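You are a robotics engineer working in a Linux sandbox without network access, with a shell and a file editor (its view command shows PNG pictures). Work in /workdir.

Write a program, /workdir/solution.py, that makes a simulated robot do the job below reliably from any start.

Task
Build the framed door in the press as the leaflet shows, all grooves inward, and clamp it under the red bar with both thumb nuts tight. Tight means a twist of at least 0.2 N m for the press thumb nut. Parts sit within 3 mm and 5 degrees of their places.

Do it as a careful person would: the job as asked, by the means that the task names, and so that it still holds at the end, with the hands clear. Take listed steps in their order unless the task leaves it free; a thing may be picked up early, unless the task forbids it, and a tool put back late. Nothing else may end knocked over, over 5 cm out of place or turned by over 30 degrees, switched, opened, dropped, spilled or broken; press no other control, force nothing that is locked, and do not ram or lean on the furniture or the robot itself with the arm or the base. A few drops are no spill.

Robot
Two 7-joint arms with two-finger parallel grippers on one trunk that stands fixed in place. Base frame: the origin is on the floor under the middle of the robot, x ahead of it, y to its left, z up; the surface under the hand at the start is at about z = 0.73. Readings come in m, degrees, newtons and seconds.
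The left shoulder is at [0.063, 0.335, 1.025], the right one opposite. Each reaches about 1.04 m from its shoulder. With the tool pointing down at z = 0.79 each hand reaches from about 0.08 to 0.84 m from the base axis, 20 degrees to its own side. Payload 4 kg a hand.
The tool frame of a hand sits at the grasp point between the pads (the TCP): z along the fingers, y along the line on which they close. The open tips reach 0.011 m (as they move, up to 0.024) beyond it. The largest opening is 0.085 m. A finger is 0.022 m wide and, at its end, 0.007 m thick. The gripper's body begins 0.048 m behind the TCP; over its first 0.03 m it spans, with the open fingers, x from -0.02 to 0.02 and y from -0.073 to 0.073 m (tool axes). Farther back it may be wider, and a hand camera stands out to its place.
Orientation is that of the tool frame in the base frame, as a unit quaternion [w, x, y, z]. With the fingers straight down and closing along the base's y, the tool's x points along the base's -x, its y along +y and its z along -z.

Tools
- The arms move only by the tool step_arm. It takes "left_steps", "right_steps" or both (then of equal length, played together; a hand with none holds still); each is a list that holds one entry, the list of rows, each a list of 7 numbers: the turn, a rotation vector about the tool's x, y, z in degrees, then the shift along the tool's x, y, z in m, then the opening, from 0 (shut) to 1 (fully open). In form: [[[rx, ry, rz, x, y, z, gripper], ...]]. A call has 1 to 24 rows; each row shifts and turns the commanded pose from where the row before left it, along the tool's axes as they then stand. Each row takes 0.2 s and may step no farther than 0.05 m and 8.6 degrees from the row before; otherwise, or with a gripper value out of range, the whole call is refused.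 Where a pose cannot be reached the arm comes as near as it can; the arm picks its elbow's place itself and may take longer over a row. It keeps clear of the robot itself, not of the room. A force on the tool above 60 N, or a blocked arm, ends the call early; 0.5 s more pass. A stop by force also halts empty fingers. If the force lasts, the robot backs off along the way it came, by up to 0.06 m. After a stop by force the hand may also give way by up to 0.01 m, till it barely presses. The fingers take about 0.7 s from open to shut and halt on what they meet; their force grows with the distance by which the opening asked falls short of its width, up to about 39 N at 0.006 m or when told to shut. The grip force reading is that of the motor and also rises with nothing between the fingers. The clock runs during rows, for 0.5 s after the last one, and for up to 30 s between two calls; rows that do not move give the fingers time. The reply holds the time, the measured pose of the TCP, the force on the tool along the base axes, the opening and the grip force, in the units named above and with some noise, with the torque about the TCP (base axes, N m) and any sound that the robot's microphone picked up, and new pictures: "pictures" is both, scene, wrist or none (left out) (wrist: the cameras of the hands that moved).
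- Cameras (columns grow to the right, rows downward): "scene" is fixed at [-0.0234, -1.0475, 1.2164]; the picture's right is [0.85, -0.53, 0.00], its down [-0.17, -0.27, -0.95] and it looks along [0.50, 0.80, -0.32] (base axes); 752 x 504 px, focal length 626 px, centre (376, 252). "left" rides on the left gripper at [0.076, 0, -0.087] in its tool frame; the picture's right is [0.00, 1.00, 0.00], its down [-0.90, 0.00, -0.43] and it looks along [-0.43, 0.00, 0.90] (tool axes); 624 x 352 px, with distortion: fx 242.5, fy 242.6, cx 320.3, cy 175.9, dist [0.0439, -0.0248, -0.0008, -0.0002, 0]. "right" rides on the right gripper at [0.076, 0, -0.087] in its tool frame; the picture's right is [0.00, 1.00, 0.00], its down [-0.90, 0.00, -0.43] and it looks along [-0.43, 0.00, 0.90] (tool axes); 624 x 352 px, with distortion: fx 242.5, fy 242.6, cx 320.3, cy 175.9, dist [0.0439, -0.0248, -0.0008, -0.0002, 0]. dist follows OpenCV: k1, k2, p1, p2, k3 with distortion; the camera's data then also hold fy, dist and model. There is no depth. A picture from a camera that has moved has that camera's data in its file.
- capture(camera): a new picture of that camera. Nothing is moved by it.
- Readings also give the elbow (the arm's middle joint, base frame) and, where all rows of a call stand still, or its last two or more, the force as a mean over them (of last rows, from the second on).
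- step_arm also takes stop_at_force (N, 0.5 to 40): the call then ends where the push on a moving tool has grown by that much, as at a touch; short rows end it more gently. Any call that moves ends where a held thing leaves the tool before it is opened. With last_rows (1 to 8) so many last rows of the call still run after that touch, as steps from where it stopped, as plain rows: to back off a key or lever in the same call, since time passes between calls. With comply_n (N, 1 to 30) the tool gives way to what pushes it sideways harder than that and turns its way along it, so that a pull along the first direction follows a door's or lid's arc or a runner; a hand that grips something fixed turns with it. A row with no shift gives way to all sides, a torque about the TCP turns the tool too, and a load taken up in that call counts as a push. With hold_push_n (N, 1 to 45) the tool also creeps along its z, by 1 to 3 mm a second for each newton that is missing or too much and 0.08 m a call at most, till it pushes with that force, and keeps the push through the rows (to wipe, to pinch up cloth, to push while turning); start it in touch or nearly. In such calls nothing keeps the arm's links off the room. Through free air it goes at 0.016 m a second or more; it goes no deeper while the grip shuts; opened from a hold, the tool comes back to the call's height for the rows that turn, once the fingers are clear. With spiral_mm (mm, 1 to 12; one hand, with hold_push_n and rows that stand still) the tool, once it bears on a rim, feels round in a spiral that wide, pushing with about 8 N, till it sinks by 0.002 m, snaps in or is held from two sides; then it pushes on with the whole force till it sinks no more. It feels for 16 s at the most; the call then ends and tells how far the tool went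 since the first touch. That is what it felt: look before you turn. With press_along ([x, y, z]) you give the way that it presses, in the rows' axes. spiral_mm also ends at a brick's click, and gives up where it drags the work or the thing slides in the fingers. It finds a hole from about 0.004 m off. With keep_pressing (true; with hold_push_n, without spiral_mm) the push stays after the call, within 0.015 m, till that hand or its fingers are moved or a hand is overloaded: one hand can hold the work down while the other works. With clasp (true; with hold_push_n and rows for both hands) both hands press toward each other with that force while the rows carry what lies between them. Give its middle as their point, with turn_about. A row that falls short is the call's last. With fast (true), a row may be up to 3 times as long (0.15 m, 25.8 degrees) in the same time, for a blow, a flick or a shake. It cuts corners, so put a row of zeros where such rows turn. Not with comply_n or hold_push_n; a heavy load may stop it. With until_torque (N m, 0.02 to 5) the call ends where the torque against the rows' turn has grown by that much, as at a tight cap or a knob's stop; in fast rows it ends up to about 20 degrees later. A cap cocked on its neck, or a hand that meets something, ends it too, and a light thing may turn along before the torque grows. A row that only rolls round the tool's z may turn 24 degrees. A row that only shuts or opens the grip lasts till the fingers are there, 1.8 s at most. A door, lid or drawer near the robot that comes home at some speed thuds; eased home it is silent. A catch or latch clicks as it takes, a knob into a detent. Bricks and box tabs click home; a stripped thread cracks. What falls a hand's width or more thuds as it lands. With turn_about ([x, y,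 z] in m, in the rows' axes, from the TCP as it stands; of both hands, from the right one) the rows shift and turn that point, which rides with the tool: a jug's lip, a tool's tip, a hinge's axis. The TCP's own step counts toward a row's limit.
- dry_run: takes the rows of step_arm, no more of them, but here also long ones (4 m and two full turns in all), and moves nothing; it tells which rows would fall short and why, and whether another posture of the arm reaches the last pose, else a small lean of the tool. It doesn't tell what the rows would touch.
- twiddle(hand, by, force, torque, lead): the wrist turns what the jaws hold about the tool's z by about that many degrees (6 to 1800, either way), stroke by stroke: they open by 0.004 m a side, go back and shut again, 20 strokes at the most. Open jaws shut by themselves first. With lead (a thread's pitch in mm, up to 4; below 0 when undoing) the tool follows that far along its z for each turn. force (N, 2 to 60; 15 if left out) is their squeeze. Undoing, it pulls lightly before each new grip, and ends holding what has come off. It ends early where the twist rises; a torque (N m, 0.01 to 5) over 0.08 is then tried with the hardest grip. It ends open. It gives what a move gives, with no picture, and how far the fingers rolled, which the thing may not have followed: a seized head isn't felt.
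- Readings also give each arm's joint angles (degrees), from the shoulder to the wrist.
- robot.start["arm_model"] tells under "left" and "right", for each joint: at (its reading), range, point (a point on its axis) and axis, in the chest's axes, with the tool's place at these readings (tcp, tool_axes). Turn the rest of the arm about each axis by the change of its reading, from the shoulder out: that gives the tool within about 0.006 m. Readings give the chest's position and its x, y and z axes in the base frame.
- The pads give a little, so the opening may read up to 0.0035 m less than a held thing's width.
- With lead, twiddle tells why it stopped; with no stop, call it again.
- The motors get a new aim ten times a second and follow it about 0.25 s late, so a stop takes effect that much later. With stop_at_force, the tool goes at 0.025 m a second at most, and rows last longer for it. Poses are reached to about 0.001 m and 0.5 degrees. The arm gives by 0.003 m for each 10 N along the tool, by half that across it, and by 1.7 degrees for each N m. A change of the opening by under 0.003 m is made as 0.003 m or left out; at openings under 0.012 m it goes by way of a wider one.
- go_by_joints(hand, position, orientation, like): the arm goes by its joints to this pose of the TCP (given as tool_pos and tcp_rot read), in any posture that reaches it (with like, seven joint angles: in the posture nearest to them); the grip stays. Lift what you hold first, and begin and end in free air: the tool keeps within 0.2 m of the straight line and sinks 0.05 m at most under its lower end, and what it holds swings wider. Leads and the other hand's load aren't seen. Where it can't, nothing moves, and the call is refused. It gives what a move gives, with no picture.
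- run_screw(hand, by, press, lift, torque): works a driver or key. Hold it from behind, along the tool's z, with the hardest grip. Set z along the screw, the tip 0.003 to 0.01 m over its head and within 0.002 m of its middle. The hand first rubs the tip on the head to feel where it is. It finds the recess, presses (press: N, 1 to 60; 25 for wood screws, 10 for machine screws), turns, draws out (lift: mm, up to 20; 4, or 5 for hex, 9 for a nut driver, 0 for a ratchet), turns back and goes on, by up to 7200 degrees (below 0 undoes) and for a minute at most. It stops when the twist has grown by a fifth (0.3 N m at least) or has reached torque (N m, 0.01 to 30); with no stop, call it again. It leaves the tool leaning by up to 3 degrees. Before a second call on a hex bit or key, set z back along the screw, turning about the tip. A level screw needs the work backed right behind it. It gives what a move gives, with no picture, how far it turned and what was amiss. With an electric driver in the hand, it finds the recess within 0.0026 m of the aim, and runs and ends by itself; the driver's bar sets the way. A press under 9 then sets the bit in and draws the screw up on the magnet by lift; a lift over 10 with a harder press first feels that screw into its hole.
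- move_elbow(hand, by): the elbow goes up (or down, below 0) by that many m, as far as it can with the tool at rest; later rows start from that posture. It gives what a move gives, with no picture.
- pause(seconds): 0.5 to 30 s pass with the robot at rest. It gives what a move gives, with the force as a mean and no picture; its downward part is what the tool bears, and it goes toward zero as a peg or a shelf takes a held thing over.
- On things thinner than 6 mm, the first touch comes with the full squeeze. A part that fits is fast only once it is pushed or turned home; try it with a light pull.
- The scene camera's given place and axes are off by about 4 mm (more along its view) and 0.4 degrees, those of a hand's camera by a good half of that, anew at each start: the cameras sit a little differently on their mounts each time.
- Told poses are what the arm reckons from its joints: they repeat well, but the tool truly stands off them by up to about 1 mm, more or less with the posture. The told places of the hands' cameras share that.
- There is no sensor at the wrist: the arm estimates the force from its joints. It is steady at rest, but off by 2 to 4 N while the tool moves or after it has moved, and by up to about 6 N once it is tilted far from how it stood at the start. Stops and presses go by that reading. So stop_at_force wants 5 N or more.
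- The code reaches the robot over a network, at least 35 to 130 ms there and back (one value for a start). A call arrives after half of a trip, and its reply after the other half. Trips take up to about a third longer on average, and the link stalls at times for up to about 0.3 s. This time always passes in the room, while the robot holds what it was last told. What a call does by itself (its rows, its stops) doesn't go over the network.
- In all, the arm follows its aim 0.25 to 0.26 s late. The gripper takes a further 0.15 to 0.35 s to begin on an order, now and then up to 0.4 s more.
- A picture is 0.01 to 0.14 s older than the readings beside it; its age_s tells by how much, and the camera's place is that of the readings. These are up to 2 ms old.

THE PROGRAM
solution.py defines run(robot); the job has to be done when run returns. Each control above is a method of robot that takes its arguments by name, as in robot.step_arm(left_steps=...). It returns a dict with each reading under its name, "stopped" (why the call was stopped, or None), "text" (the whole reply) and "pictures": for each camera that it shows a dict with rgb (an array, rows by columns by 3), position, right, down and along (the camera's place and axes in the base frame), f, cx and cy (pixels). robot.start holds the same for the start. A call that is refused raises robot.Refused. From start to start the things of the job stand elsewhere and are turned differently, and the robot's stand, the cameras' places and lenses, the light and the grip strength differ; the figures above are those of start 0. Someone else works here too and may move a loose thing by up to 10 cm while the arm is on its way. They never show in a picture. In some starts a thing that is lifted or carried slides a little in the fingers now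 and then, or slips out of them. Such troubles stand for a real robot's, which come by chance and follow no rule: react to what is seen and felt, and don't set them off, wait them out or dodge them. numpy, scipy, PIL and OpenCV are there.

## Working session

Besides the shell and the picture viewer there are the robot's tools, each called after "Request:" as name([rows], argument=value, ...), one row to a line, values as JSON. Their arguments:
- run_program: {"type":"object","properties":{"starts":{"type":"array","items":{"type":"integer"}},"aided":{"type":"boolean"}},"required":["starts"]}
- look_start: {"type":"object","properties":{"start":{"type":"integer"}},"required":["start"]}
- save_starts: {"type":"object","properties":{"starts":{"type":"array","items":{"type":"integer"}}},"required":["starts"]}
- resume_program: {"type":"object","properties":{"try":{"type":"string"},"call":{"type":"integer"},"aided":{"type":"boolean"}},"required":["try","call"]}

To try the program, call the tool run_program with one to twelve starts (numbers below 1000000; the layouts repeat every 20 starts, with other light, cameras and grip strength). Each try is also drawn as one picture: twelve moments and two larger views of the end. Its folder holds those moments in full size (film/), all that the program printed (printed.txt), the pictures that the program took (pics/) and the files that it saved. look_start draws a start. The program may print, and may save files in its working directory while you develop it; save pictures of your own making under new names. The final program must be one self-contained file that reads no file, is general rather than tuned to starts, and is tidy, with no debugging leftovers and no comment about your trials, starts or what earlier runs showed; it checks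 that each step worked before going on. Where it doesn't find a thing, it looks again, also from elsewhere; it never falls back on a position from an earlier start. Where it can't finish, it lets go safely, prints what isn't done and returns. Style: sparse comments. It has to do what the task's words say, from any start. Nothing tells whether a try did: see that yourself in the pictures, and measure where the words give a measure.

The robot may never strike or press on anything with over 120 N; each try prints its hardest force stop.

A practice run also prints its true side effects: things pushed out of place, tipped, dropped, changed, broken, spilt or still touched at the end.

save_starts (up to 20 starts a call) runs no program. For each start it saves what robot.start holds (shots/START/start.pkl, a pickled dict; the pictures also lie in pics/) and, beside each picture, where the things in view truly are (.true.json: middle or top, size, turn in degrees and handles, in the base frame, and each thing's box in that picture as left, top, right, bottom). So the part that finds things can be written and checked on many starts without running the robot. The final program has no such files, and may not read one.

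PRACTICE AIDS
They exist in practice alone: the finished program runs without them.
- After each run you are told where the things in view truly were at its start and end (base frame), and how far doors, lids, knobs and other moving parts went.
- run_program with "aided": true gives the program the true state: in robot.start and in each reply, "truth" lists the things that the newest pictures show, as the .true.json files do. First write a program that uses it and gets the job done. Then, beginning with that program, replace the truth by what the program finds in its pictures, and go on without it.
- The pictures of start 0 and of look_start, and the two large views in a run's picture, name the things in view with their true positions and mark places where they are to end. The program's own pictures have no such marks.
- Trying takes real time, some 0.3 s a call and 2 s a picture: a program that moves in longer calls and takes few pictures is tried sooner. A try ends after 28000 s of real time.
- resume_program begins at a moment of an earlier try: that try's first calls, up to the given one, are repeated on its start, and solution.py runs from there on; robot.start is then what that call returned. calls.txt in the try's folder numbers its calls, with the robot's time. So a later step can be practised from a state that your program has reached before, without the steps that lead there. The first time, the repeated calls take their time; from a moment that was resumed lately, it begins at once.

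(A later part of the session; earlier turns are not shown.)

Request:
run_program(starts=[102,103,104,105,106,107,108,109,110,111,112,113])

```text
start 102: the program ran to its end; ended at 2504 s after 924 calls; force stops 0; side effects: none; picture: runs/035_start102/film.png
truly, at the start (base frame, m): door stile middle [0.301, 0.142, 0.752], turned -89.0 degrees; door stile middle [0.28, -0.196, 0.752], turned -90.0 degrees; door rail middle [0.348, 0.284, 0.78], turned -56.0 degrees; door rail middle [0.513, 0.34, 0.78], turned 92.0 degrees; loose tenon middle [0.414, 0.383, 0.755], turned -90.0 degrees; loose tenon middle [0.414, 0.331, 0.755], turned -90.0 degrees; loose tenon middle [0.414, 0.279, 0.755], turned -90.0 degrees; loose tenon middle [0.414, 0.227, 0.755], turned -90.0 degrees; centre panel middle [0.583, -0.35, 0.793], turned -87.0 degrees; clamp bar middle [0.361, -0.067, 0.741], turned -92.0 degrees; press thumb nut middle [0.294, -0.442, 0.739], turned -26.0 degrees; press thumb nut middle [0.45, -0.282, 0.739], turned -92.0 degrees; leaflet middle [0.622, 0.365, 0.875], turned -90.0 degrees; rail holder middle [0.438, 0.305, 0.739], turned -90.0 degrees
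truly, at the end (base frame, m): door stile middle [0.483, -0.03, 0.77], turned -90.0 degrees; door stile middle [0.483, -0.03, 0.916], turned -90.0 degrees; door rail middle [0.483, -0.157, 0.843], turned 90.0 degrees; door rail middle [0.483, 0.097, 0.843], turned -89.0 degrees; centre panel middle [0.483, -0.031, 0.842], turned -90.0 degrees; clamp bar middle [0.484, -0.031, 0.949], turned 90.0 degrees; press thumb nut middle [0.483, 0.148, 0.969], turned 94.0 degrees; press thumb nut middle [0.483, -0.208, 0.969], turned -58.0 degrees; leaflet middle [0.622, 0.365, 0.875], turned -90.0 degrees
the lower stile has moved
the nut has moved
no nut is to be seen
no nut is to be seen
no nut is to be seen
no nut is to be seen
The door is built and clamped.

start 103: the program ran to its end; ended at 1801 s after 657 calls; force stops 0; side effects: none; picture: runs/035_start103/film.png
truly, at the start (base frame, m): door stile middle [0.33, 0.309, 0.752], turned 88.0 degrees; door stile middle [0.273, -0.231, 0.752], turned -90.0 degrees; door rail middle [0.625, 0.025, 0.78], turned 134.0 degrees; door rail middle [0.466, 0.482, 0.78], turned 61.0 degrees; loose tenon middle [0.402, 0.376, 0.755], turned -96.0 degrees; loose tenon middle [0.397, 0.324, 0.755], turned -96.0 degrees; loose tenon middle [0.392, 0.273, 0.755], turned -96.0 degrees; loose tenon middle [0.387, 0.221, 0.755], turned -96.0 degrees; centre panel middle [0.576, -0.312, 0.793], turned -99.0 degrees; clamp bar middle [0.377, -0.073, 0.741], turned -93.0 degrees; press thumb nut middle [0.468, -0.341, 0.739], turned 79.0 degrees; press thumb nut middle [0.486, -0.281, 0.739], turned -67.0 degrees; leaflet middle [0.617, 0.344, 0.875], turned -90.0 degrees; rail holder middle [0.418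, 0.296, 0.739], turned -96.0 degrees; soft-close damper middle [0.28, 0.8, 0.74], turned -90.0 degrees
truly, at the end (base frame, m): door stile middle [0.483, -0.03, 0.77], turned -90.0 degrees; door stile middle [0.483, -0.03, 0.916], turned 90.0 degrees; door rail middle [0.483, -0.157, 0.843], turned 90.0 degrees; door rail middle [0.483, 0.097, 0.843], turned -90.0 degrees; centre panel middle [0.483, -0.029, 0.842], turned -90.0 degrees; clamp bar middle [0.483, -0.03, 0.949], turned 90.0 degrees; press thumb nut middle [0.483, 0.148, 0.969], turned -83.0 degrees; press thumb nut middle [0.483, -0.208, 0.969], turned -49.0 degrees; leaflet middle [0.617, 0.344, 0.875], turned -90.0 degrees
the tenon slipped out of the fingers
the bar slipped out of the fingers
The door is built and clamped.

start 104: the program ran to its end; ended at 1414 s after 467 calls; force stops 0; side effects: none; picture: runs/035_start104/film.png
truly, at the start (base frame, m): door stile middle [0.434, 0.214, 0.752], turned -90.0 degrees; door stile middle [0.45, -0.271, 0.752], turned -97.0 degrees; door rail middle [0.497, 0.271, 0.78], turned 35.0 degrees; door rail middle [0.513, 0.412, 0.78], turned 30.0 degrees; loose tenon middle [0.564, 0.333, 0.755], turned -90.0 degrees; loose tenon middle [0.564, 0.281, 0.755], turned -90.0 degrees; loose tenon middle [0.564, 0.229, 0.755], turned -90.0 degrees; loose tenon middle [0.564, 0.177, 0.755], turned -90.0 degrees; centre panel middle [0.743, -0.292, 0.793], turned -128.0 degrees; clamp bar middle [0.531, -0.084, 0.741], turned -86.0 degrees; press thumb nut middle [0.731, -0.15, 0.739], turned -94.0 degrees; press thumb nut middle [0.502, -0.523, 0.739], turned 109.0 degrees
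truly, at the end (base frame, m): door stile middle [0.633, -0.08, 0.77], turned -90.0 degrees; door stile middle [0.633, -0.08, 0.916], turned -90.0 degrees; door rail middle [0.632, 0.048, 0.843], turned -90.0 degrees; door rail middle [0.633, -0.207, 0.843], turned 90.0 degrees; centre panel middle [0.633, -0.08, 0.842], turned -90.0 degrees; clamp bar middle [0.633, -0.079, 0.949], turned 90.0 degrees; press thumb nut middle [0.633, -0.258, 0.969], turned 162.0 degrees; press thumb nut middle [0.633, 0.098, 0.969], turned -114.0 degrees; clamp peg middle [0.341, 0.737, 0.76], turned -90.0 degrees
The door is built and clamped.

start 105: the program ran to its end; ended at 1362 s after 482 calls; force stops 0; side effects: none; picture: runs/035_start105/film.png
truly, at the start (base frame, m): door stile middle [0.313, 0.034, 0.752], turned -86.0 degrees; door stile middle [0.302, -0.301, 0.752], turned -88.0 degrees; door rail middle [0.476, 0.064, 0.78], turned 27.0 degrees; door rail middle [0.394, 0.056, 0.78], turned 73.0 degrees; loose tenon middle [0.43, 0.276, 0.755], turned -84.0 degrees; loose tenon middle [0.435, 0.225, 0.755], turned -84.0 degrees; loose tenon middle [0.44, 0.173, 0.755], turned -84.0 degrees; loose tenon middle [0.445, 0.121, 0.755], turned -84.0 degrees; centre panel middle [0.406, -0.566, 0.793], turned -63.0 degrees; clamp bar middle [0.39, -0.192, 0.741], turned -89.0 degrees; press thumb nut middle [0.601, -0.181, 0.739], turned -11.0 degrees; press thumb nut middle [0.619, -0.425, 0.739], turned 30.0 degrees; leaflet middle [0.619, 0.177, 0.875], turned -90.0 degrees; rail holder middle [0.462, 0.201, 0.739], turned -84.0 degrees
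truly, at the end (base frame, m): door stile middle [0.483, -0.18, 0.77], turned 90.0 degrees; door stile middle [0.483, -0.18, 0.915], turned 90.0 degrees; door rail middle [0.483, -0.052, 0.843], turned -90.0 degrees; door rail middle [0.483, -0.308, 0.843], turned 91.0 degrees; centre panel middle [0.483, -0.18, 0.842], turned 90.0 degrees; clamp bar middle [0.483, -0.18, 0.949], turned 90.0 degrees; press thumb nut middle [0.483, -0.358, 0.969], turned -175.0 degrees; press thumb nut middle [0.483, -0.002, 0.969], turned 164.0 degrees; panel holder middle [0.406, -0.566, 0.742], turned -63.0 degrees
the tenon has moved
The door is built and clamped.

start 106: the program ran to its end; ended at 1380 s after 439 calls; force stops 0; side effects: none; picture: runs/035_start106/film.png
truly, at the start (base frame, m): door stile middle [0.401, 0.123, 0.752], turned -92.0 degrees; door stile middle [0.391, -0.292, 0.752], turned -94.0 degrees; door rail middle [0.444, 0.364, 0.78], turned -6.0 degrees; door rail middle [0.408, 0.439, 0.78], turned -126.0 degrees; loose tenon middle [0.515, 0.351, 0.755], turned -92.0 degrees; loose tenon middle [0.513, 0.299, 0.755], turned -92.0 degrees; loose tenon middle [0.512, 0.247, 0.755], turned -92.0 degrees; loose tenon middle [0.51, 0.195, 0.755], turned -92.0 degrees; centre panel middle [0.583, -0.425, 0.793], turned -90.0 degrees; clamp bar middle [0.475, -0.095, 0.741], turned -85.0 degrees; press thumb nut middle [0.511, -0.348, 0.739], turned 91.0 degrees; press thumb nut middle [0.697, -0.365, 0.739], turned 140.0 degrees; leaflet middle [0.701, 0.256, 0.875], turned -82.0 degrees; rail holder middle [0.536, 0.272, 0.739], turned -92.0 degrees
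truly, at the end (base frame, m): door stile middle [0.583, -0.08, 0.77], turned 90.0 degrees; door stile middle [0.583, -0.08, 0.915], turned -90.0 degrees; door rail middle [0.583, -0.207, 0.843], turned 90.0 degrees; door rail middle [0.582, 0.048, 0.843], turned -90.0 degrees; centre panel middle [0.583, -0.08, 0.842], turned 90.0 degrees; clamp bar middle [0.583, -0.08, 0.949], turned 90.0 degrees; press thumb nut middle [0.583, -0.258, 0.969], turned -98.0 degrees; press thumb nut middle [0.583, 0.098, 0.969], turned -129.0 degrees
The door is built and clamped.

start 107: the program ran to its end; ended at 1396 s after 518 calls; force stops 0; side effects: none; picture: runs/035_start107/film.png
truly, at the start (base frame, m): door stile middle [0.395, 0.044, 0.752], turned -84.0 degrees; door stile middle [0.41, -0.349, 0.752], turned -83.0 degrees; door rail middle [0.455, 0.259, 0.78], turned 135.0 degrees; door rail middle [0.584, 0.395, 0.78], turned 90.0 degrees; loose tenon middle [0.548, 0.288, 0.755], turned -99.0 degrees; loose tenon middle [0.54, 0.236, 0.755], turned -99.0 degrees; loose tenon middle [0.532, 0.185, 0.755], turned -99.0 degrees; loose tenon middle [0.524, 0.134, 0.755], turned -99.0 degrees; centre panel middle [0.673, -0.471, 0.793], turned -96.0 degrees; clamp bar middle [0.491, -0.115, 0.741], turned -88.0 degrees; press thumb nut middle [0.559, -0.377, 0.739], turned 141.0 degrees; press thumb nut middle [0.506, -0.448, 0.739], turned 71.0 degrees; rail holder middle [0.56, 0.207, 0.739], turned -99.0 degrees; leaflet middle [0.717, 0.255, 0.875], turned -86.0 degrees
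truly, at the end (base frame, m): door stile middle [0.583, -0.13, 0.77], turned 90.0 degrees; door stile middle [0.583, -0.13, 0.915], turned -90.0 degrees; door rail middle [0.583, -0.002, 0.843], turned -90.0 degrees; door rail middle [0.583, -0.257, 0.843], turned 90.0 degrees; centre panel middle [0.583, -0.131, 0.842], turned 90.0 degrees; clamp bar middle [0.583, -0.131, 0.949], turned -90.0 degrees; press thumb nut middle [0.583, -0.308, 0.969], turned -84.0 degrees; press thumb nut middle [0.583, 0.048, 0.969], turned 167.0 degrees; clamp peg middle [0.291, 0.687, 0.76], turned -90.0 degrees; soft-close damper middle [0.38, 0.7, 0.74], turned -90.0 degrees
the tenon slipped out of the fingers
The door is built and clamped.

start 108: the program ran to its end; ended at 1380 s after 465 calls; force stops 0; side effects: none; picture: runs/035_start108/film.png
truly, at the start (base frame, m): door stile middle [0.334, 0.164, 0.752], turned -92.0 degrees; door stile middle [0.368, -0.302, 0.752], turned -91.0 degrees; door rail middle [0.472, 0.124, 0.78], turned 16.0 degrees; door rail middle [0.416, 0.186, 0.78], turned 176.0 degrees; loose tenon middle [0.487, 0.3, 0.755], turned -80.0 degrees; loose tenon middle [0.496, 0.249, 0.755], turned -80.0 degrees; loose tenon middle [0.505, 0.197, 0.755], turned -80.0 degrees; loose tenon middle [0.513, 0.146, 0.755], turned -80.0 degrees; centre panel middle [0.629, -0.504, 0.793], turned -52.0 degrees; clamp bar middle [0.43, -0.202, 0.741], turned -95.0 degrees; press thumb nut middle [0.608, -0.378, 0.739], turned -138.0 degrees; press thumb nut middle [0.322, -0.215, 0.739], turned 13.0 degrees; leaflet middle [0.671, 0.265, 0.875], turned -90.0 degrees; rail holder middle [0.524, 0.227, 0.739], turned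 -80.0 degrees
truly, at the end (base frame, m): door stile middle [0.533, -0.13, 0.77], turned 90.0 degrees; door stile middle [0.533, -0.13, 0.915], turned -90.0 degrees; door rail middle [0.533, -0.002, 0.843], turned -89.0 degrees; door rail middle [0.533, -0.257, 0.843], turned 91.0 degrees; centre panel middle [0.533, -0.13, 0.842], turned -90.0 degrees; clamp bar middle [0.533, -0.13, 0.949], turned 90.0 degrees; press thumb nut middle [0.533, -0.308, 0.969], turned 18.0 degrees; press thumb nut middle [0.533, 0.048, 0.969], turned -88.0 degrees
the tenon slipped out of the fingers
The door is built and clamped.

start 109: the program ran to its end; ended at 2039 s after 779 calls; force stops 0; side effects: none; picture: runs/035_start109/film.png
truly, at the start (base frame, m): door stile middle [0.429, 0.019, 0.752], turned -90.0 degrees; door stile middle [0.455, -0.311, 0.752], turned -96.0 degrees; door rail middle [0.643, 0.237, 0.78], turned 37.0 degrees; door rail middle [0.662, 0.095, 0.78], turned -148.0 degrees; loose tenon middle [0.519, 0.273, 0.755], turned -93.0 degrees; loose tenon middle [0.516, 0.221, 0.755], turned -93.0 degrees; loose tenon middle [0.513, 0.169, 0.755], turned -93.0 degrees; loose tenon middle [0.51, 0.117, 0.755], turned -93.0 degrees; centre panel middle [0.612, -0.469, 0.793], turned -95.0 degrees; clamp bar middle [0.516, -0.16, 0.741], turned -88.0 degrees; press thumb nut middle [0.779, -0.544, 0.739], turned 97.0 degrees; press thumb nut middle [0.485, -0.528, 0.739], turned 28.0 degrees; rail holder middle [0.539, 0.194, 0.739], turned -93.0 degrees
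truly, at the end (base frame, m): door stile middle [0.633, -0.13, 0.77], turned 90.0 degrees; door stile middle [0.633, -0.13, 0.916], turned -90.0 degrees; door rail middle [0.634, -0.257, 0.843], turned 90.0 degrees; door rail middle [0.633, -0.002, 0.843], turned -90.0 degrees; centre panel middle [0.633, -0.13, 0.842], turned 90.0 degrees; clamp bar middle [0.633, -0.13, 0.949], turned 90.0 degrees; press thumb nut middle [0.633, -0.308, 0.969], turned 154.0 degrees; press thumb nut middle [0.633, 0.048, 0.969], turned 118.0 degrees; clamp peg middle [0.341, 0.687, 0.76], turned -90.0 degrees
the nut slipped out of the fingers
the nut slipped out of the fingers
the nut has moved
The door is built and clamped.

start 110: the program ran to its end; ended at 1561 s after 546 calls; force stops 0; side effects: none; picture: runs/035_start110/film.png
truly, at the start (base frame, m): door stile middle [0.439, 0.106, 0.752], turned -90.0 degrees; door stile middle [0.493, -0.218, 0.752], turned -90.0 degrees; door rail middle [0.52, 0.285, 0.78], turned -22.0 degrees; door rail middle [0.537, 0.423, 0.78], turned 20.0 degrees; loose tenon middle [0.608, 0.341, 0.755], turned -94.0 degrees; loose tenon middle [0.604, 0.289, 0.755], turned -94.0 degrees; loose tenon middle [0.6, 0.237, 0.755], turned -94.0 degrees; loose tenon middle [0.596, 0.185, 0.755], turned -94.0 degrees; centre panel middle [0.751, -0.384, 0.793], turned -105.0 degrees; clamp bar middle [0.542, -0.084, 0.741], turned -89.0 degrees; press thumb nut middle [0.759, -0.109, 0.739], turned 11.0 degrees; press thumb nut middle [0.483, -0.414, 0.739], turned -53.0 degrees
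truly, at the end (base frame, m): door stile middle [0.633, -0.08, 0.77], turned 90.0 degrees; door stile middle [0.633, -0.079, 0.915], turned 90.0 degrees; door rail middle [0.633, -0.207, 0.843], turned 90.0 degrees; door rail middle [0.632, 0.048, 0.843], turned -90.0 degrees; centre panel middle [0.479, -0.083, 0.733], turned 91.0 degrees; clamp bar middle [0.633, -0.079, 0.949], turned -90.0 degrees; press thumb nut middle [0.633, 0.098, 0.969], turned 132.0 degrees; press thumb nut middle [0.633, -0.258, 0.969], turned 81.0 degrees; clamp peg middle [0.341, 0.737, 0.76], turned -90.0 degrees
the fingers met something at the bar
the fingers met something at the bar
The door is built and clamped.

start 111: the program ran to its end; ended at 1229 s after 442 calls; force stops 0; side effects: none; picture: runs/035_start111/film.png
truly, at the start (base frame, m): door stile middle [0.446, -0.021, 0.752], turned 85.0 degrees; door stile middle [0.445, -0.337, 0.752], turned -94.0 degrees; door rail middle [0.491, 0.189, 0.78], turned 67.0 degrees; door rail middle [0.654, 0.302, 0.78], turned -98.0 degrees; loose tenon middle [0.569, 0.219, 0.755], turned -90.0 degrees; loose tenon middle [0.57, 0.167, 0.755], turned -90.0 degrees; loose tenon middle [0.57, 0.115, 0.755], turned -90.0 degrees; loose tenon middle [0.57, 0.063, 0.755], turned -90.0 degrees; centre panel middle [0.716, -0.537, 0.793], turned -52.0 degrees; clamp bar middle [0.526, -0.256, 0.741], turned -84.0 degrees; press thumb nut middle [0.538, -0.581, 0.739], turned 70.0 degrees; press thumb nut middle [0.612, -0.617, 0.739], turned -177.0 degrees
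truly, at the end (base frame, m): door stile middle [0.633, -0.18, 0.77], turned 90.0 degrees; door stile middle [0.634, -0.18, 0.916], turned 90.0 degrees; door rail middle [0.634, -0.307, 0.843], turned 90.0 degrees; door rail middle [0.633, -0.052, 0.843], turned -90.0 degrees; centre panel middle [0.634, -0.179, 0.842], turned -90.0 degrees; clamp bar middle [0.634, -0.18, 0.949], turned 90.0 degrees; press thumb nut middle [0.633, -0.358, 0.969], turned 107.0 degrees; press thumb nut middle [0.633, -0.002, 0.969], turned -23.0 degrees; clamp peg middle [0.341, 0.637, 0.76], turned -90.0 degrees; clamp peg middle [0.341, 0.733, 0.76], turned -90.0 degrees
The door is built and clamped.

start 112: the program ran to its end; ended at 1622 s after 613 calls; force stops 0; side effects: none; picture: runs/035_start112/film.png
truly, at the start (base frame, m): door stile middle [0.303, -0.009, 0.752], turned -86.0 degrees; door stile middle [0.302, -0.388, 0.752], turned -83.0 degrees; door rail middle [0.512, 0.152, 0.78], turned -168.0 degrees; door rail middle [0.3, 0.191, 0.78], turned 76.0 degrees; loose tenon middle [0.414, 0.233, 0.755], turned -90.0 degrees; loose tenon middle [0.414, 0.181, 0.755], turned -90.0 degrees; loose tenon middle [0.414, 0.129, 0.755], turned -90.0 degrees; loose tenon middle [0.414, 0.077, 0.755], turned -90.0 degrees; centre panel middle [0.498, -0.574, 0.793], turned -103.0 degrees; clamp bar middle [0.366, -0.167, 0.741], turned -88.0 degrees; press thumb nut middle [0.588, -0.416, 0.739], turned 117.0 degrees; press thumb nut middle [0.379, -0.541, 0.739], turned -52.0 degrees; leaflet middle [0.621, 0.215, 0.875], turned -90.0 degrees; rail holder middle [0.438, 0.155, 0.739], turned -90.0 degrees
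truly, at the end (base frame, m): door stile middle [0.483, -0.179, 0.77], turned 90.0 degrees; door stile middle [0.483, -0.18, 0.915], turned -90.0 degrees; door rail middle [0.483, -0.307, 0.843], turned 90.0 degrees; door rail middle [0.483, -0.052, 0.843], turned -90.0 degrees; centre panel middle [0.483, -0.179, 0.842], turned 90.0 degrees; clamp bar middle [0.483, -0.18, 0.949], turned 90.0 degrees; press thumb nut middle [0.483, -0.358, 0.969], turned 54.0 degrees; press thumb nut middle [0.483, -0.002, 0.969], turned -173.0 degrees; panel holder middle [0.497, -0.574, 0.742], turned -103.0 degrees
the nut slipped out of the fingers
the nut has moved
The door is built and clamped.

start 113: the program ran to its end; ended at 1335 s after 452 calls; force stops 0; side effects: none; picture: runs/035_start113/film.png
truly, at the start (base frame, m): door stile middle [0.423, 0.095, 0.752], turned -90.0 degrees; door stile middle [0.395, -0.24, 0.752], turned -85.0 degrees; door rail middle [0.477, 0.267, 0.78], turned -156.0 degrees; door rail middle [0.431, 0.376, 0.78], turned 158.0 degrees; loose tenon middle [0.547, 0.354, 0.755], turned -103.0 degrees; loose tenon middle [0.536, 0.303, 0.755], turned -103.0 degrees; loose tenon middle [0.524, 0.252, 0.755], turned -103.0 degrees; loose tenon middle [0.513, 0.201, 0.755], turned -103.0 degrees; centre panel middle [0.552, -0.45, 0.793], turned -88.0 degrees; clamp bar middle [0.498, -0.084, 0.741], turned -91.0 degrees; press thumb nut middle [0.476, -0.342, 0.739], turned 3.0 degrees; press thumb nut middle [0.733, -0.386, 0.739], turned -59.0 degrees
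truly, at the end (base frame, m): door stile middle [0.583, -0.08, 0.77], turned -90.0 degrees; door stile middle [0.583, -0.08, 0.915], turned 90.0 degrees; door rail middle [0.583, -0.208, 0.843], turned 90.0 degrees; door rail middle [0.583, 0.047, 0.843], turned -90.0 degrees; centre panel middle [0.583, -0.08, 0.842], turned -90.0 degrees; clamp bar middle [0.584, -0.081, 0.949], turned 90.0 degrees; press thumb nut middle [0.583, 0.098, 0.969], turned -83.0 degrees; press thumb nut middle [0.583, -0.258, 0.969], turned 178.0 degrees; panel holder middle [0.551, -0.45, 0.742], turned -88.0 degrees
The door is built and clamped.
```

```bash
cd /workdir && ls && ls runs/035_start110 && cat runs/035_start110/printed.txt && wc -l src/*
```

```text
before.txt
build.py
dev.py
dev0.py
e1.py
e2.py
ed.py
ends.py
ex.py
fake.py
final.py
final_029.py
final_035.py
lg.py
mapd.py
nt.sh
o1.txt
o2.txt
p.out
par.sh
pics
press.pkl
runs
sheet.py
shots
sol_024.py
solution.py
src
src_bak1
src_bak2
src_bak3
src_bak4
src_bak5
src_bak6
src_bak7
start0
sv.py
t1.py
t10.py
t11.py
t12.py
t13.py
t14.py
t15.py
t16.py
t17.py
t18.py
t19.py
t2.py
t20.py
t21.py
t22.py
t23.py
t24.py
t25.py
t26.py
t27.py
t28.py
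t29.py
t3.py
t30.py
t31.py
t32.py
t33.py
t34.py
t35.py
t36.py
t37.py
t38.py
t39.py
t4.py
t40.py
t41.py
t5.py
t6.py
t7.py
t8.py
t9.py
tj.py
tr.py
ts.py
tt.py
unused.py
v
x1.py
x2.py
x3.py
x4.py
x5.py
x6.py
x7.py
x8.py
x9.py
xlog.py
calls.txt
film
film.png
pics
printed.txt
solution.py
the fingers met something at the bar
the fingers met something at the bar
The door is built and clamped.
   108 src/a_base.py
    87 src/b1_shapes.py
   124 src/b2_parts.py
   171 src/c_view.py
   169 src/d_search.py
    96 src/d_stray.py
   168 src/e_space.py
   198 src/f_arm.py
   335 src/g_bench.py
   211 src/h_plan.py
    29 src/i_steps.py
   263 src/j_hands.py
   262 src/k_job.py
  2221 total
```

View /workdir/runs/035_start110/film.png

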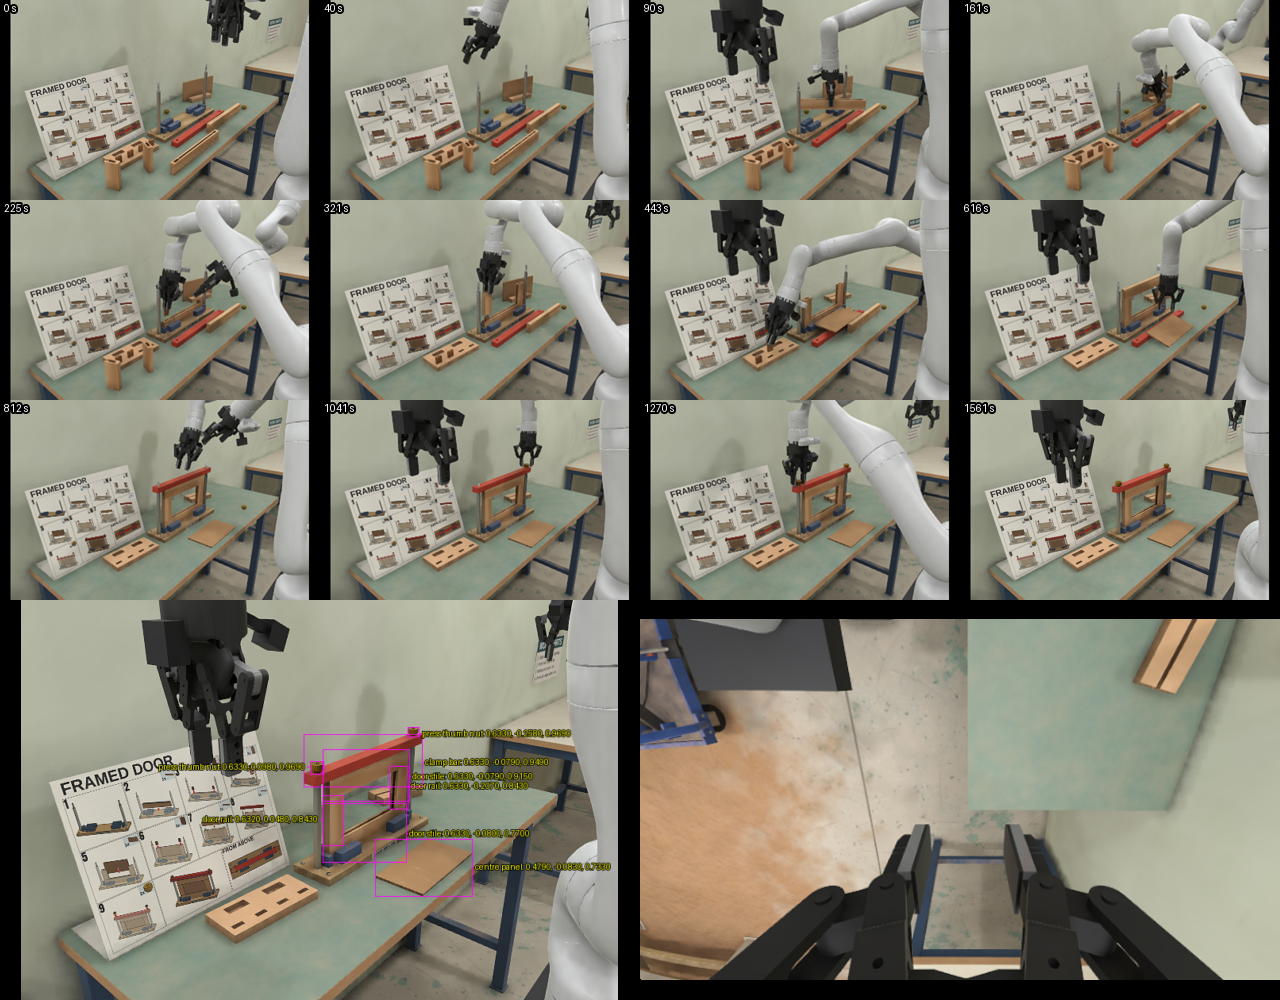

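```bash
cd /workdir && cat src/k_job* src/i_steps*
```

```text
# ---------------------------------------------------------------- the job

PITCH, TORQUE, TIGHT = 0.00125, 0.34, 0.26
SEATED, OVER_NUT = 0.0013, 0.03
FAULTS = (Trouble, ValueError, IndexError)


def can_carry(bench, move, rise):
    """Whether there is a free way from the lifted part to over its goal."""
    arm, name = move.arm, move.thing.name
    start, goal = (arm.unwound(stance_of(pose @ inv(move.grip))) for pose in (move.start, move.goal))
    space = bench.space(arm, move.width, move.thing, move.grip, rises=())
    return space.route(raised(start, HOLDS[name][2]), arm.over(goal, rise), 0, bench.front()) is not None


def drag(bench, thing):
    """Draws a part that no hand can take away from its neighbours, under the shut finger tips."""
    points, up = place(thing.pose, thing.skin), up_axis(thing.pose)
    middle = points[np.linalg.norm(points - thing.pose[:3, 3], axis=1) < 0.045]

    def room(points):
        edge = np.min((WALL_BEHIND + 0.02, 0.72) - np.abs(points - bench.press.pose[:3, 3])[:, :2])
        gaps = (box_distance(place(inv(pose), points).T, np.array(shape.boxes)).min() for shape, pose in bench.solids(thing))
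        return min(edge, 0.03, *gaps)

    def gain(way):
        passing = min(room(points[::2] + s * way) for s in np.linspace(0.1, 1, 10)) - min(room(points), 0)
        remote = max(thing.pose[0, 3] + way[0] - bench.press.pose[0, 3], 0)
        return (max(room(middle + way), 0) / 0.03) ** 3 + 200 * min(passing, 0) - 0.4 * np.linalg.norm(way) - 3 * remote

    point = thing.pose[:3, 3] + EZ * thing.shape.hi[up] / abs(thing.pose[2, up])
    headings = [turn(EZ, angle)[:3, 0] for angle in range(0, 360, 5)]
    ways = [max((length * heading for heading in headings), key=gain) for length in (0.03, 0.06, 0.12, 0.2, 0.28)]
    for way in sorted(ways, key=gain, reverse=True):
        arm, tool = pressing_pose(bench, thing, point, 0.04, range(0, 360, 30), way)
        if arm:
            break
    else:
        raise Trouble("no hand gets at the %s" % thing.name)
    say('== drag', thing.name, arm.name, way.round(3), stance_of(tool).round(2))
    bench.park(bench.other(arm))
    arm.opening = 0.0
    bench.go(arm, raised(arm.unwound(stance_of(tool)), 0.04))
    arm.line(moved(tool, -0.006 * EZ), 0.004, stop_at_force=6, touching=True)
    say('   ', arm.force.round(), arm.stopped, mm(arm.tool[:3, 3] - tool[:3, 3]))
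    arm.line(moved(arm.aim, -0.007 * EZ), 0.003, touching=True)
    say('   ', arm.force.round())
    arm.line(moved(arm.aim, way), 0.004, stop_at_force=25, touching=True)
    say('   ', arm.force.round(), arm.stopped, mm(arm.tool[:3, 3] - tool[:3, 3]))
    thing.pose = moved(thing.pose, (arm.tool - tool)[:3, 3] * (1, 1, 0))
    arm.line(moved(arm.aim, 0.04 * EZ), 0.008)


def choose(bench, step, wary):
    """The best way to bring a part home. One that has fallen, or that no hand can bring, is first set down elsewhere."""
    def first(moves, rise=HOLDS[step.name][2]):
        return next((move for move in moves if can_carry(bench, move, rise)), None)

    goal = bench.press.pose @ step.home
    for _ in range(7):
        things = bench.loose(step.name)
        if not things:
            raise Changed("no %s is to be seen" % step.name)
        standing = [t for t in things if upright(t.pose)]
        low = [t for t in things if t.handled and t.pose[2, 3] - lowest(t.shape, t.pose) < 0.04]
        move = first(move for thing in things if thing not in standing for move in rightings(bench, thing, thing.pose))
        if standing and not move:
            direct = direct_moves(bench, standing, goal, step.entry, step.leans)
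            move = first(itertools.islice(direct, 12), step.entry + 0.012)
            if move:
                return move
            move = first(detours(bench, standing, goal, step.entry, step.leans))
        if move:
            hand = Hand(bench, move)
            say('== aside', step.label, move.arm.name, hand.stance_for(move.start).round(2), hand.stance_for(move.goal).round(2), move.goal[2, :3].round(), round(move.cost, 2))
            hand.take(wary)
            hand.set_down(move.goal)
        elif low:
            drag(bench, low[0])
        else:
            break
        if not move or not upright(move.start):
            bench.survey()
    raise Trouble("no hand can bring the %s" % step.label)


def inspect(bench, arm, step, thing, goal):
    """Looks at a part that was let go in the press, and returns how high its ends stand over their places."""
    helper = bench.other(arm)
    if np.linalg.norm(helper.tool[:3, 3] - goal[:3, 3]) > 0.4:
        bench.watch(helper, thing, moved(goal, 0.01 * EZ))
    sighting = Sighting(bench, arm, thing)
    high = max(thing.pose[2, 3] - goal[2, 3], 0) * (step.name != "lower stile")
    fit = sighting.locate(lambda tool: moved(goal, high * EZ), np.eye(4), [0.001, 0.001, 0.003, 1, 2, 1],
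                          (-0.0028, 0.0028), (-high, min(step.entry, 0.04) - high))
    looked("checked", bench, arm, thing, sighting.views, fit, goal)
    off = untwist(inv(goal) @ fit.pose)
    if fit.share < 0.4 or np.hypot(*off[:2]) > 0.007 + 0.2 * abs(off[2]):
        raise Changed("the %s is not in its place" % step.label)
    thing.pose = fit.pose
    return end_heights(thing.shape, fit.pose, goal)


def press_down(bench, thing, goal, heights):
    """Presses on the thing with shut fingers, toward its higher end. Returns the arm and whether it felt the thing home."""
    shape, long = thing.shape, thing.shape.hi[0] > 0.05
    tipped = np.clip((heights[1] - heights[0]) / 0.004, -1, 1) * long
    high = heights.mean() + abs(tipped * (heights[1] - heights[0])) * 0.4
    point = place(goal, (tipped * min(0.8 * shape.hi[0], MORTISE_U), 0, shape.hi[2]))
    arm, tool = pressing_pose(bench, thing, point, high + 0.02)
    if arm is None:
        raise Trouble("no hand can press on the %s" % thing.name)
    if np.linalg.norm(arm.tool[:3, 3] - point) > 0.15:
        bench.park(bench.other(arm))
    arm.opening = 0.0
    bench.go(arm, raised(arm.unwound(stance_of(tool)), high + 0.02))
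    arm.line(moved(tool, (high + 0.003) * EZ), 0.005)
    firm, left = arm.push(tool[2, 3], 54), arm.tool[2, 3] - tool[2, 3]
    say('pressed', arm.name, firm, mm([high, left]))
    thing.pose = moved(goal, max(left, 0) * EZ)
    arm.line(moved(tool, (max(left, 0) + 0.03) * EZ), 0.008)
    return arm, firm and abs(left) < SEATED and not long


def settle(bench, arm, step, thing, goal):
    """Presses a part that was let go till it is seen or felt to be home."""
    heights = inspect(bench, arm, step, thing, goal)
    for _ in range(4):
        if heights.max() < SEATED:
            break
        if heights.max() > step.entry - step.bite / 2:
            raise Changed("the %s has not gone in" % step.label)
        arm, home = press_down(bench, thing, goal, heights)
        if home:
            return
        heights, before = inspect(bench, arm, step, thing, goal), heights
        if before.max() - 0.0006 < heights.max() < 0.0025:
            break
    if heights.max() > 0.0025:
        raise Trouble("the %s stays %.0f mm too high" % (step.label, heights.max() * 1000))


def tighten(bench, arm, goal):
    """Turns the nut that stands between the fingers till it has twice been felt to be tight, and draws the hand away."""
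    bench.park(bench.other(arm))
    tight = 0
    for _ in range(14):
        tight += arm.twiddle(1800, TORQUE, PITCH) > TIGHT
        arm.opening = 2 * NUT.hi[0] + SPARE
        if tight == 2:
            break
        arm.line(nut_grip(arm, goal, 0.003), 0.008)
    arm.line(nut_grip(arm, goal, OVER_NUT), 0.008)
    if tight < 2:
        raise Changed("the nut turns without getting tight")


def nut_grip(arm, goal, rise):
    """The tool pose, rolled as the hand now is, that takes the nut at goal."""
    height = NUT.hi[2] - HOLDS["nut"][0][0] + tip_reach(2 * NUT.hi[0]) + rise
    return downward(goal[:3, 3] + height * EZ, arm.stance[3])


def retighten(bench, thing):
    """Takes hold of a nut on its stud and tightens it. Returns the arm."""
    goal = thing.pose
    stations = [(Station(bench, arm, thing, OVER_NUT, SPARE),) * 2 for arm in bench.arms]
    for move in best_first(all_moves(stations, thing, goal, likenesses(NUT, goal), [0])):
        arm = move.arm
        bench.park(bench.other(arm))
        arm.opening = move.width + SPARE
        bench.go(arm, raised(arm.unwound(stance_of(move.start @ inv(move.grip))), OVER_NUT))
        if arm.line(nut_grip(arm, goal, 0.001), 0.006, stop_at_force=10):
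            raise Trouble("the fingers met something at the nut")
        tighten(bench, arm, goal)
        return arm
    raise Trouble("no hand reaches the nut")


def fit_part(bench, step, wary):
    goal = bench.press.pose @ step.home
    over = [t for t in bench.loose(step.name) if np.linalg.norm((t.pose - goal)[:2, 3]) < 0.005]
    inside = [(t, pose) for t in over for pose in likenesses(t.shape, goal)
              if apart(t.shape, t.pose, pose) < step.entry - step.bite / 2]
    if inside:
        thing, goal = min(inside, key=lambda found: apart(found[0].shape, found[0].pose, found[1]))
        arm = retighten(bench, thing) if step.name == "nut" else bench.arms[int(goal[1, 3] < 0)]
        if step.name != "nut":
            bench.watch(arm, thing, thing.pose)
    else:
        move = choose(bench, step, wary)
        hand, arm, thing, goal = Hand(bench, move), move.arm, move.thing, move.goal
        say('==', step.label, arm.name, hand.stance_for(goal)[3:].round())
        hand.take(wary)
        hand.bring(step.entry)
        hand.insert(step)
        if step.name == "nut":
            thing.pose, arm.load = hand.part(), None
            tighten(bench, arm, goal)
            thing.pose = goal
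        else:
            hand.release()
    if step.name != "nut":
        settle(bench, arm, step, thing, goal)
    elif inspect(bench, arm, step, thing, goal).mean() > 0.0025:
        raise Trouble("the %s is tight but not down on the bar" % step.label)
    thing.pose, thing.fixed = goal, True


def clear_hands(bench):
    """Puts back what a hand holds and takes both hands out to their sides."""
    for arm in bench.arms:
        hand = arm.load
        try:
            if hand:
                hand.put_back()
        except Trouble as trouble:
            print(trouble)
            if arm.load:
                hand.lower(moved(hand.part(), -0.3 * EZ), 0, 6)
                hand.release()
    for arm in sorted(bench.arms, key=lambda a: a.tool[2, 3]):
        bench.park(arm)


def persist(bench, action, tries):
    """Runs action(wary); after a trouble the hands are cleared, the bench is looked over and it is run again."""
    wary = True
    for attempt in range(tries):
        try:
            if attempt:
                clear_hands(bench)
                bench.survey()
            return action(wary)
        except FAULTS as trouble:
            print(trouble)
            say('TROUBLE', len(LOG) - 1, trouble)
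            wary = not isinstance(trouble, Changed)
    raise Trouble("it was tried %d times" % tries)


def run(robot):
    bench, left = Bench(robot), [step.label for step in STEPS] + ["last tightening"]
    try:
        bench.find_press()
        persist(bench, lambda wary: bench.survey(), 2)
        for step in STEPS:
            checkpoint(STEPS.index(step), bench)
            persist(bench, lambda wary: fit_part(bench, step, wary), 6)
            left.pop(0)
        first_nut = min((t for t in bench.things if t.name == "nut"), key=lambda t: t.pose[1, 3])
        persist(bench, lambda wary: retighten(bench, first_nut), 3)
        left.pop(0)
    except FAULTS as trouble:
        print("Giving up: %s." % trouble)
    try:
        clear_hands(bench)
    except FAULTS as trouble:
        print("The hands are not clear: %s." % trouble)
    print("Not done: %s." % ", ".join(left) if left else "The door is built and clamped.")


# ---------------------------------------------------------------- the leaflet's steps

class Step:
    """A part and its home in the press's frame.

    It slides in by entry and counts as caught once it is in by bite. A tight fit is pushed with push (N).
    A guided part is lowered all the way by the hand, and may hang on an edge at the height ledge.
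    """

    def __init__(self, label, name, u, z, entry, yaw=0, bite=0.0035, push=0, guided=False, ledge=0.0):
        self.label, self.name, self.home = label, name, level(u, 0, z, yaw)
        self.entry, self.bite, self.push, self.guided, self.ledge = entry, bite, push, guided, ledge
        self.leans = [0] if name == "nut" else ANY_LEAN


DOOR_H, ENDS = 2 * STILE_H + RAIL_H, (("right", -1), ("left", 1))
STEPS = [
    Step("lower stile", "lower stile", 0, STILE_H / 2, GUIDE_H, bite=0.0015),
    *(Step(f"lower {end} tenon", "tenon", a * MORTISE_U, STILE_H, TENON_H / 2, push=17) for end, a in ENDS),
    *(Step(f"{end} rail", "rail", a * RAIL_U, STILE_H + RAIL_H / 2, TENON_H / 2, 90 + 90 * a, push=20) for end, a in ENDS),
    Step("panel", "panel", 0, STILE_H - PANEL_SUNK + PANEL_H / 2, RAIL_H + PANEL_SUNK, guided=True, ledge=PANEL_SUNK),
    *(Step(f"upper {end} tenon", "tenon", a * MORTISE_U, STILE_H + RAIL_H, TENON_H / 2, push=17) for end, a in ENDS),
    Step("upper stile", "upper stile", 0, DOOR_H - STILE_H / 2, TENON_H / 2, guided=True,
         ledge=PANEL_H - PANEL_SUNK - RAIL_H),
    Step("red bar", "bar", 0, DOOR_H + BAR_H / 2, STUD_H - DOOR_H, guided=True),
    *(Step(f"{end} nut", "nut", a * POST_U, DOOR_H + BAR_H + NUT_H / 2, STUD_H - DOOR_H - BAR_H) for end, a in ENDS),
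]
```

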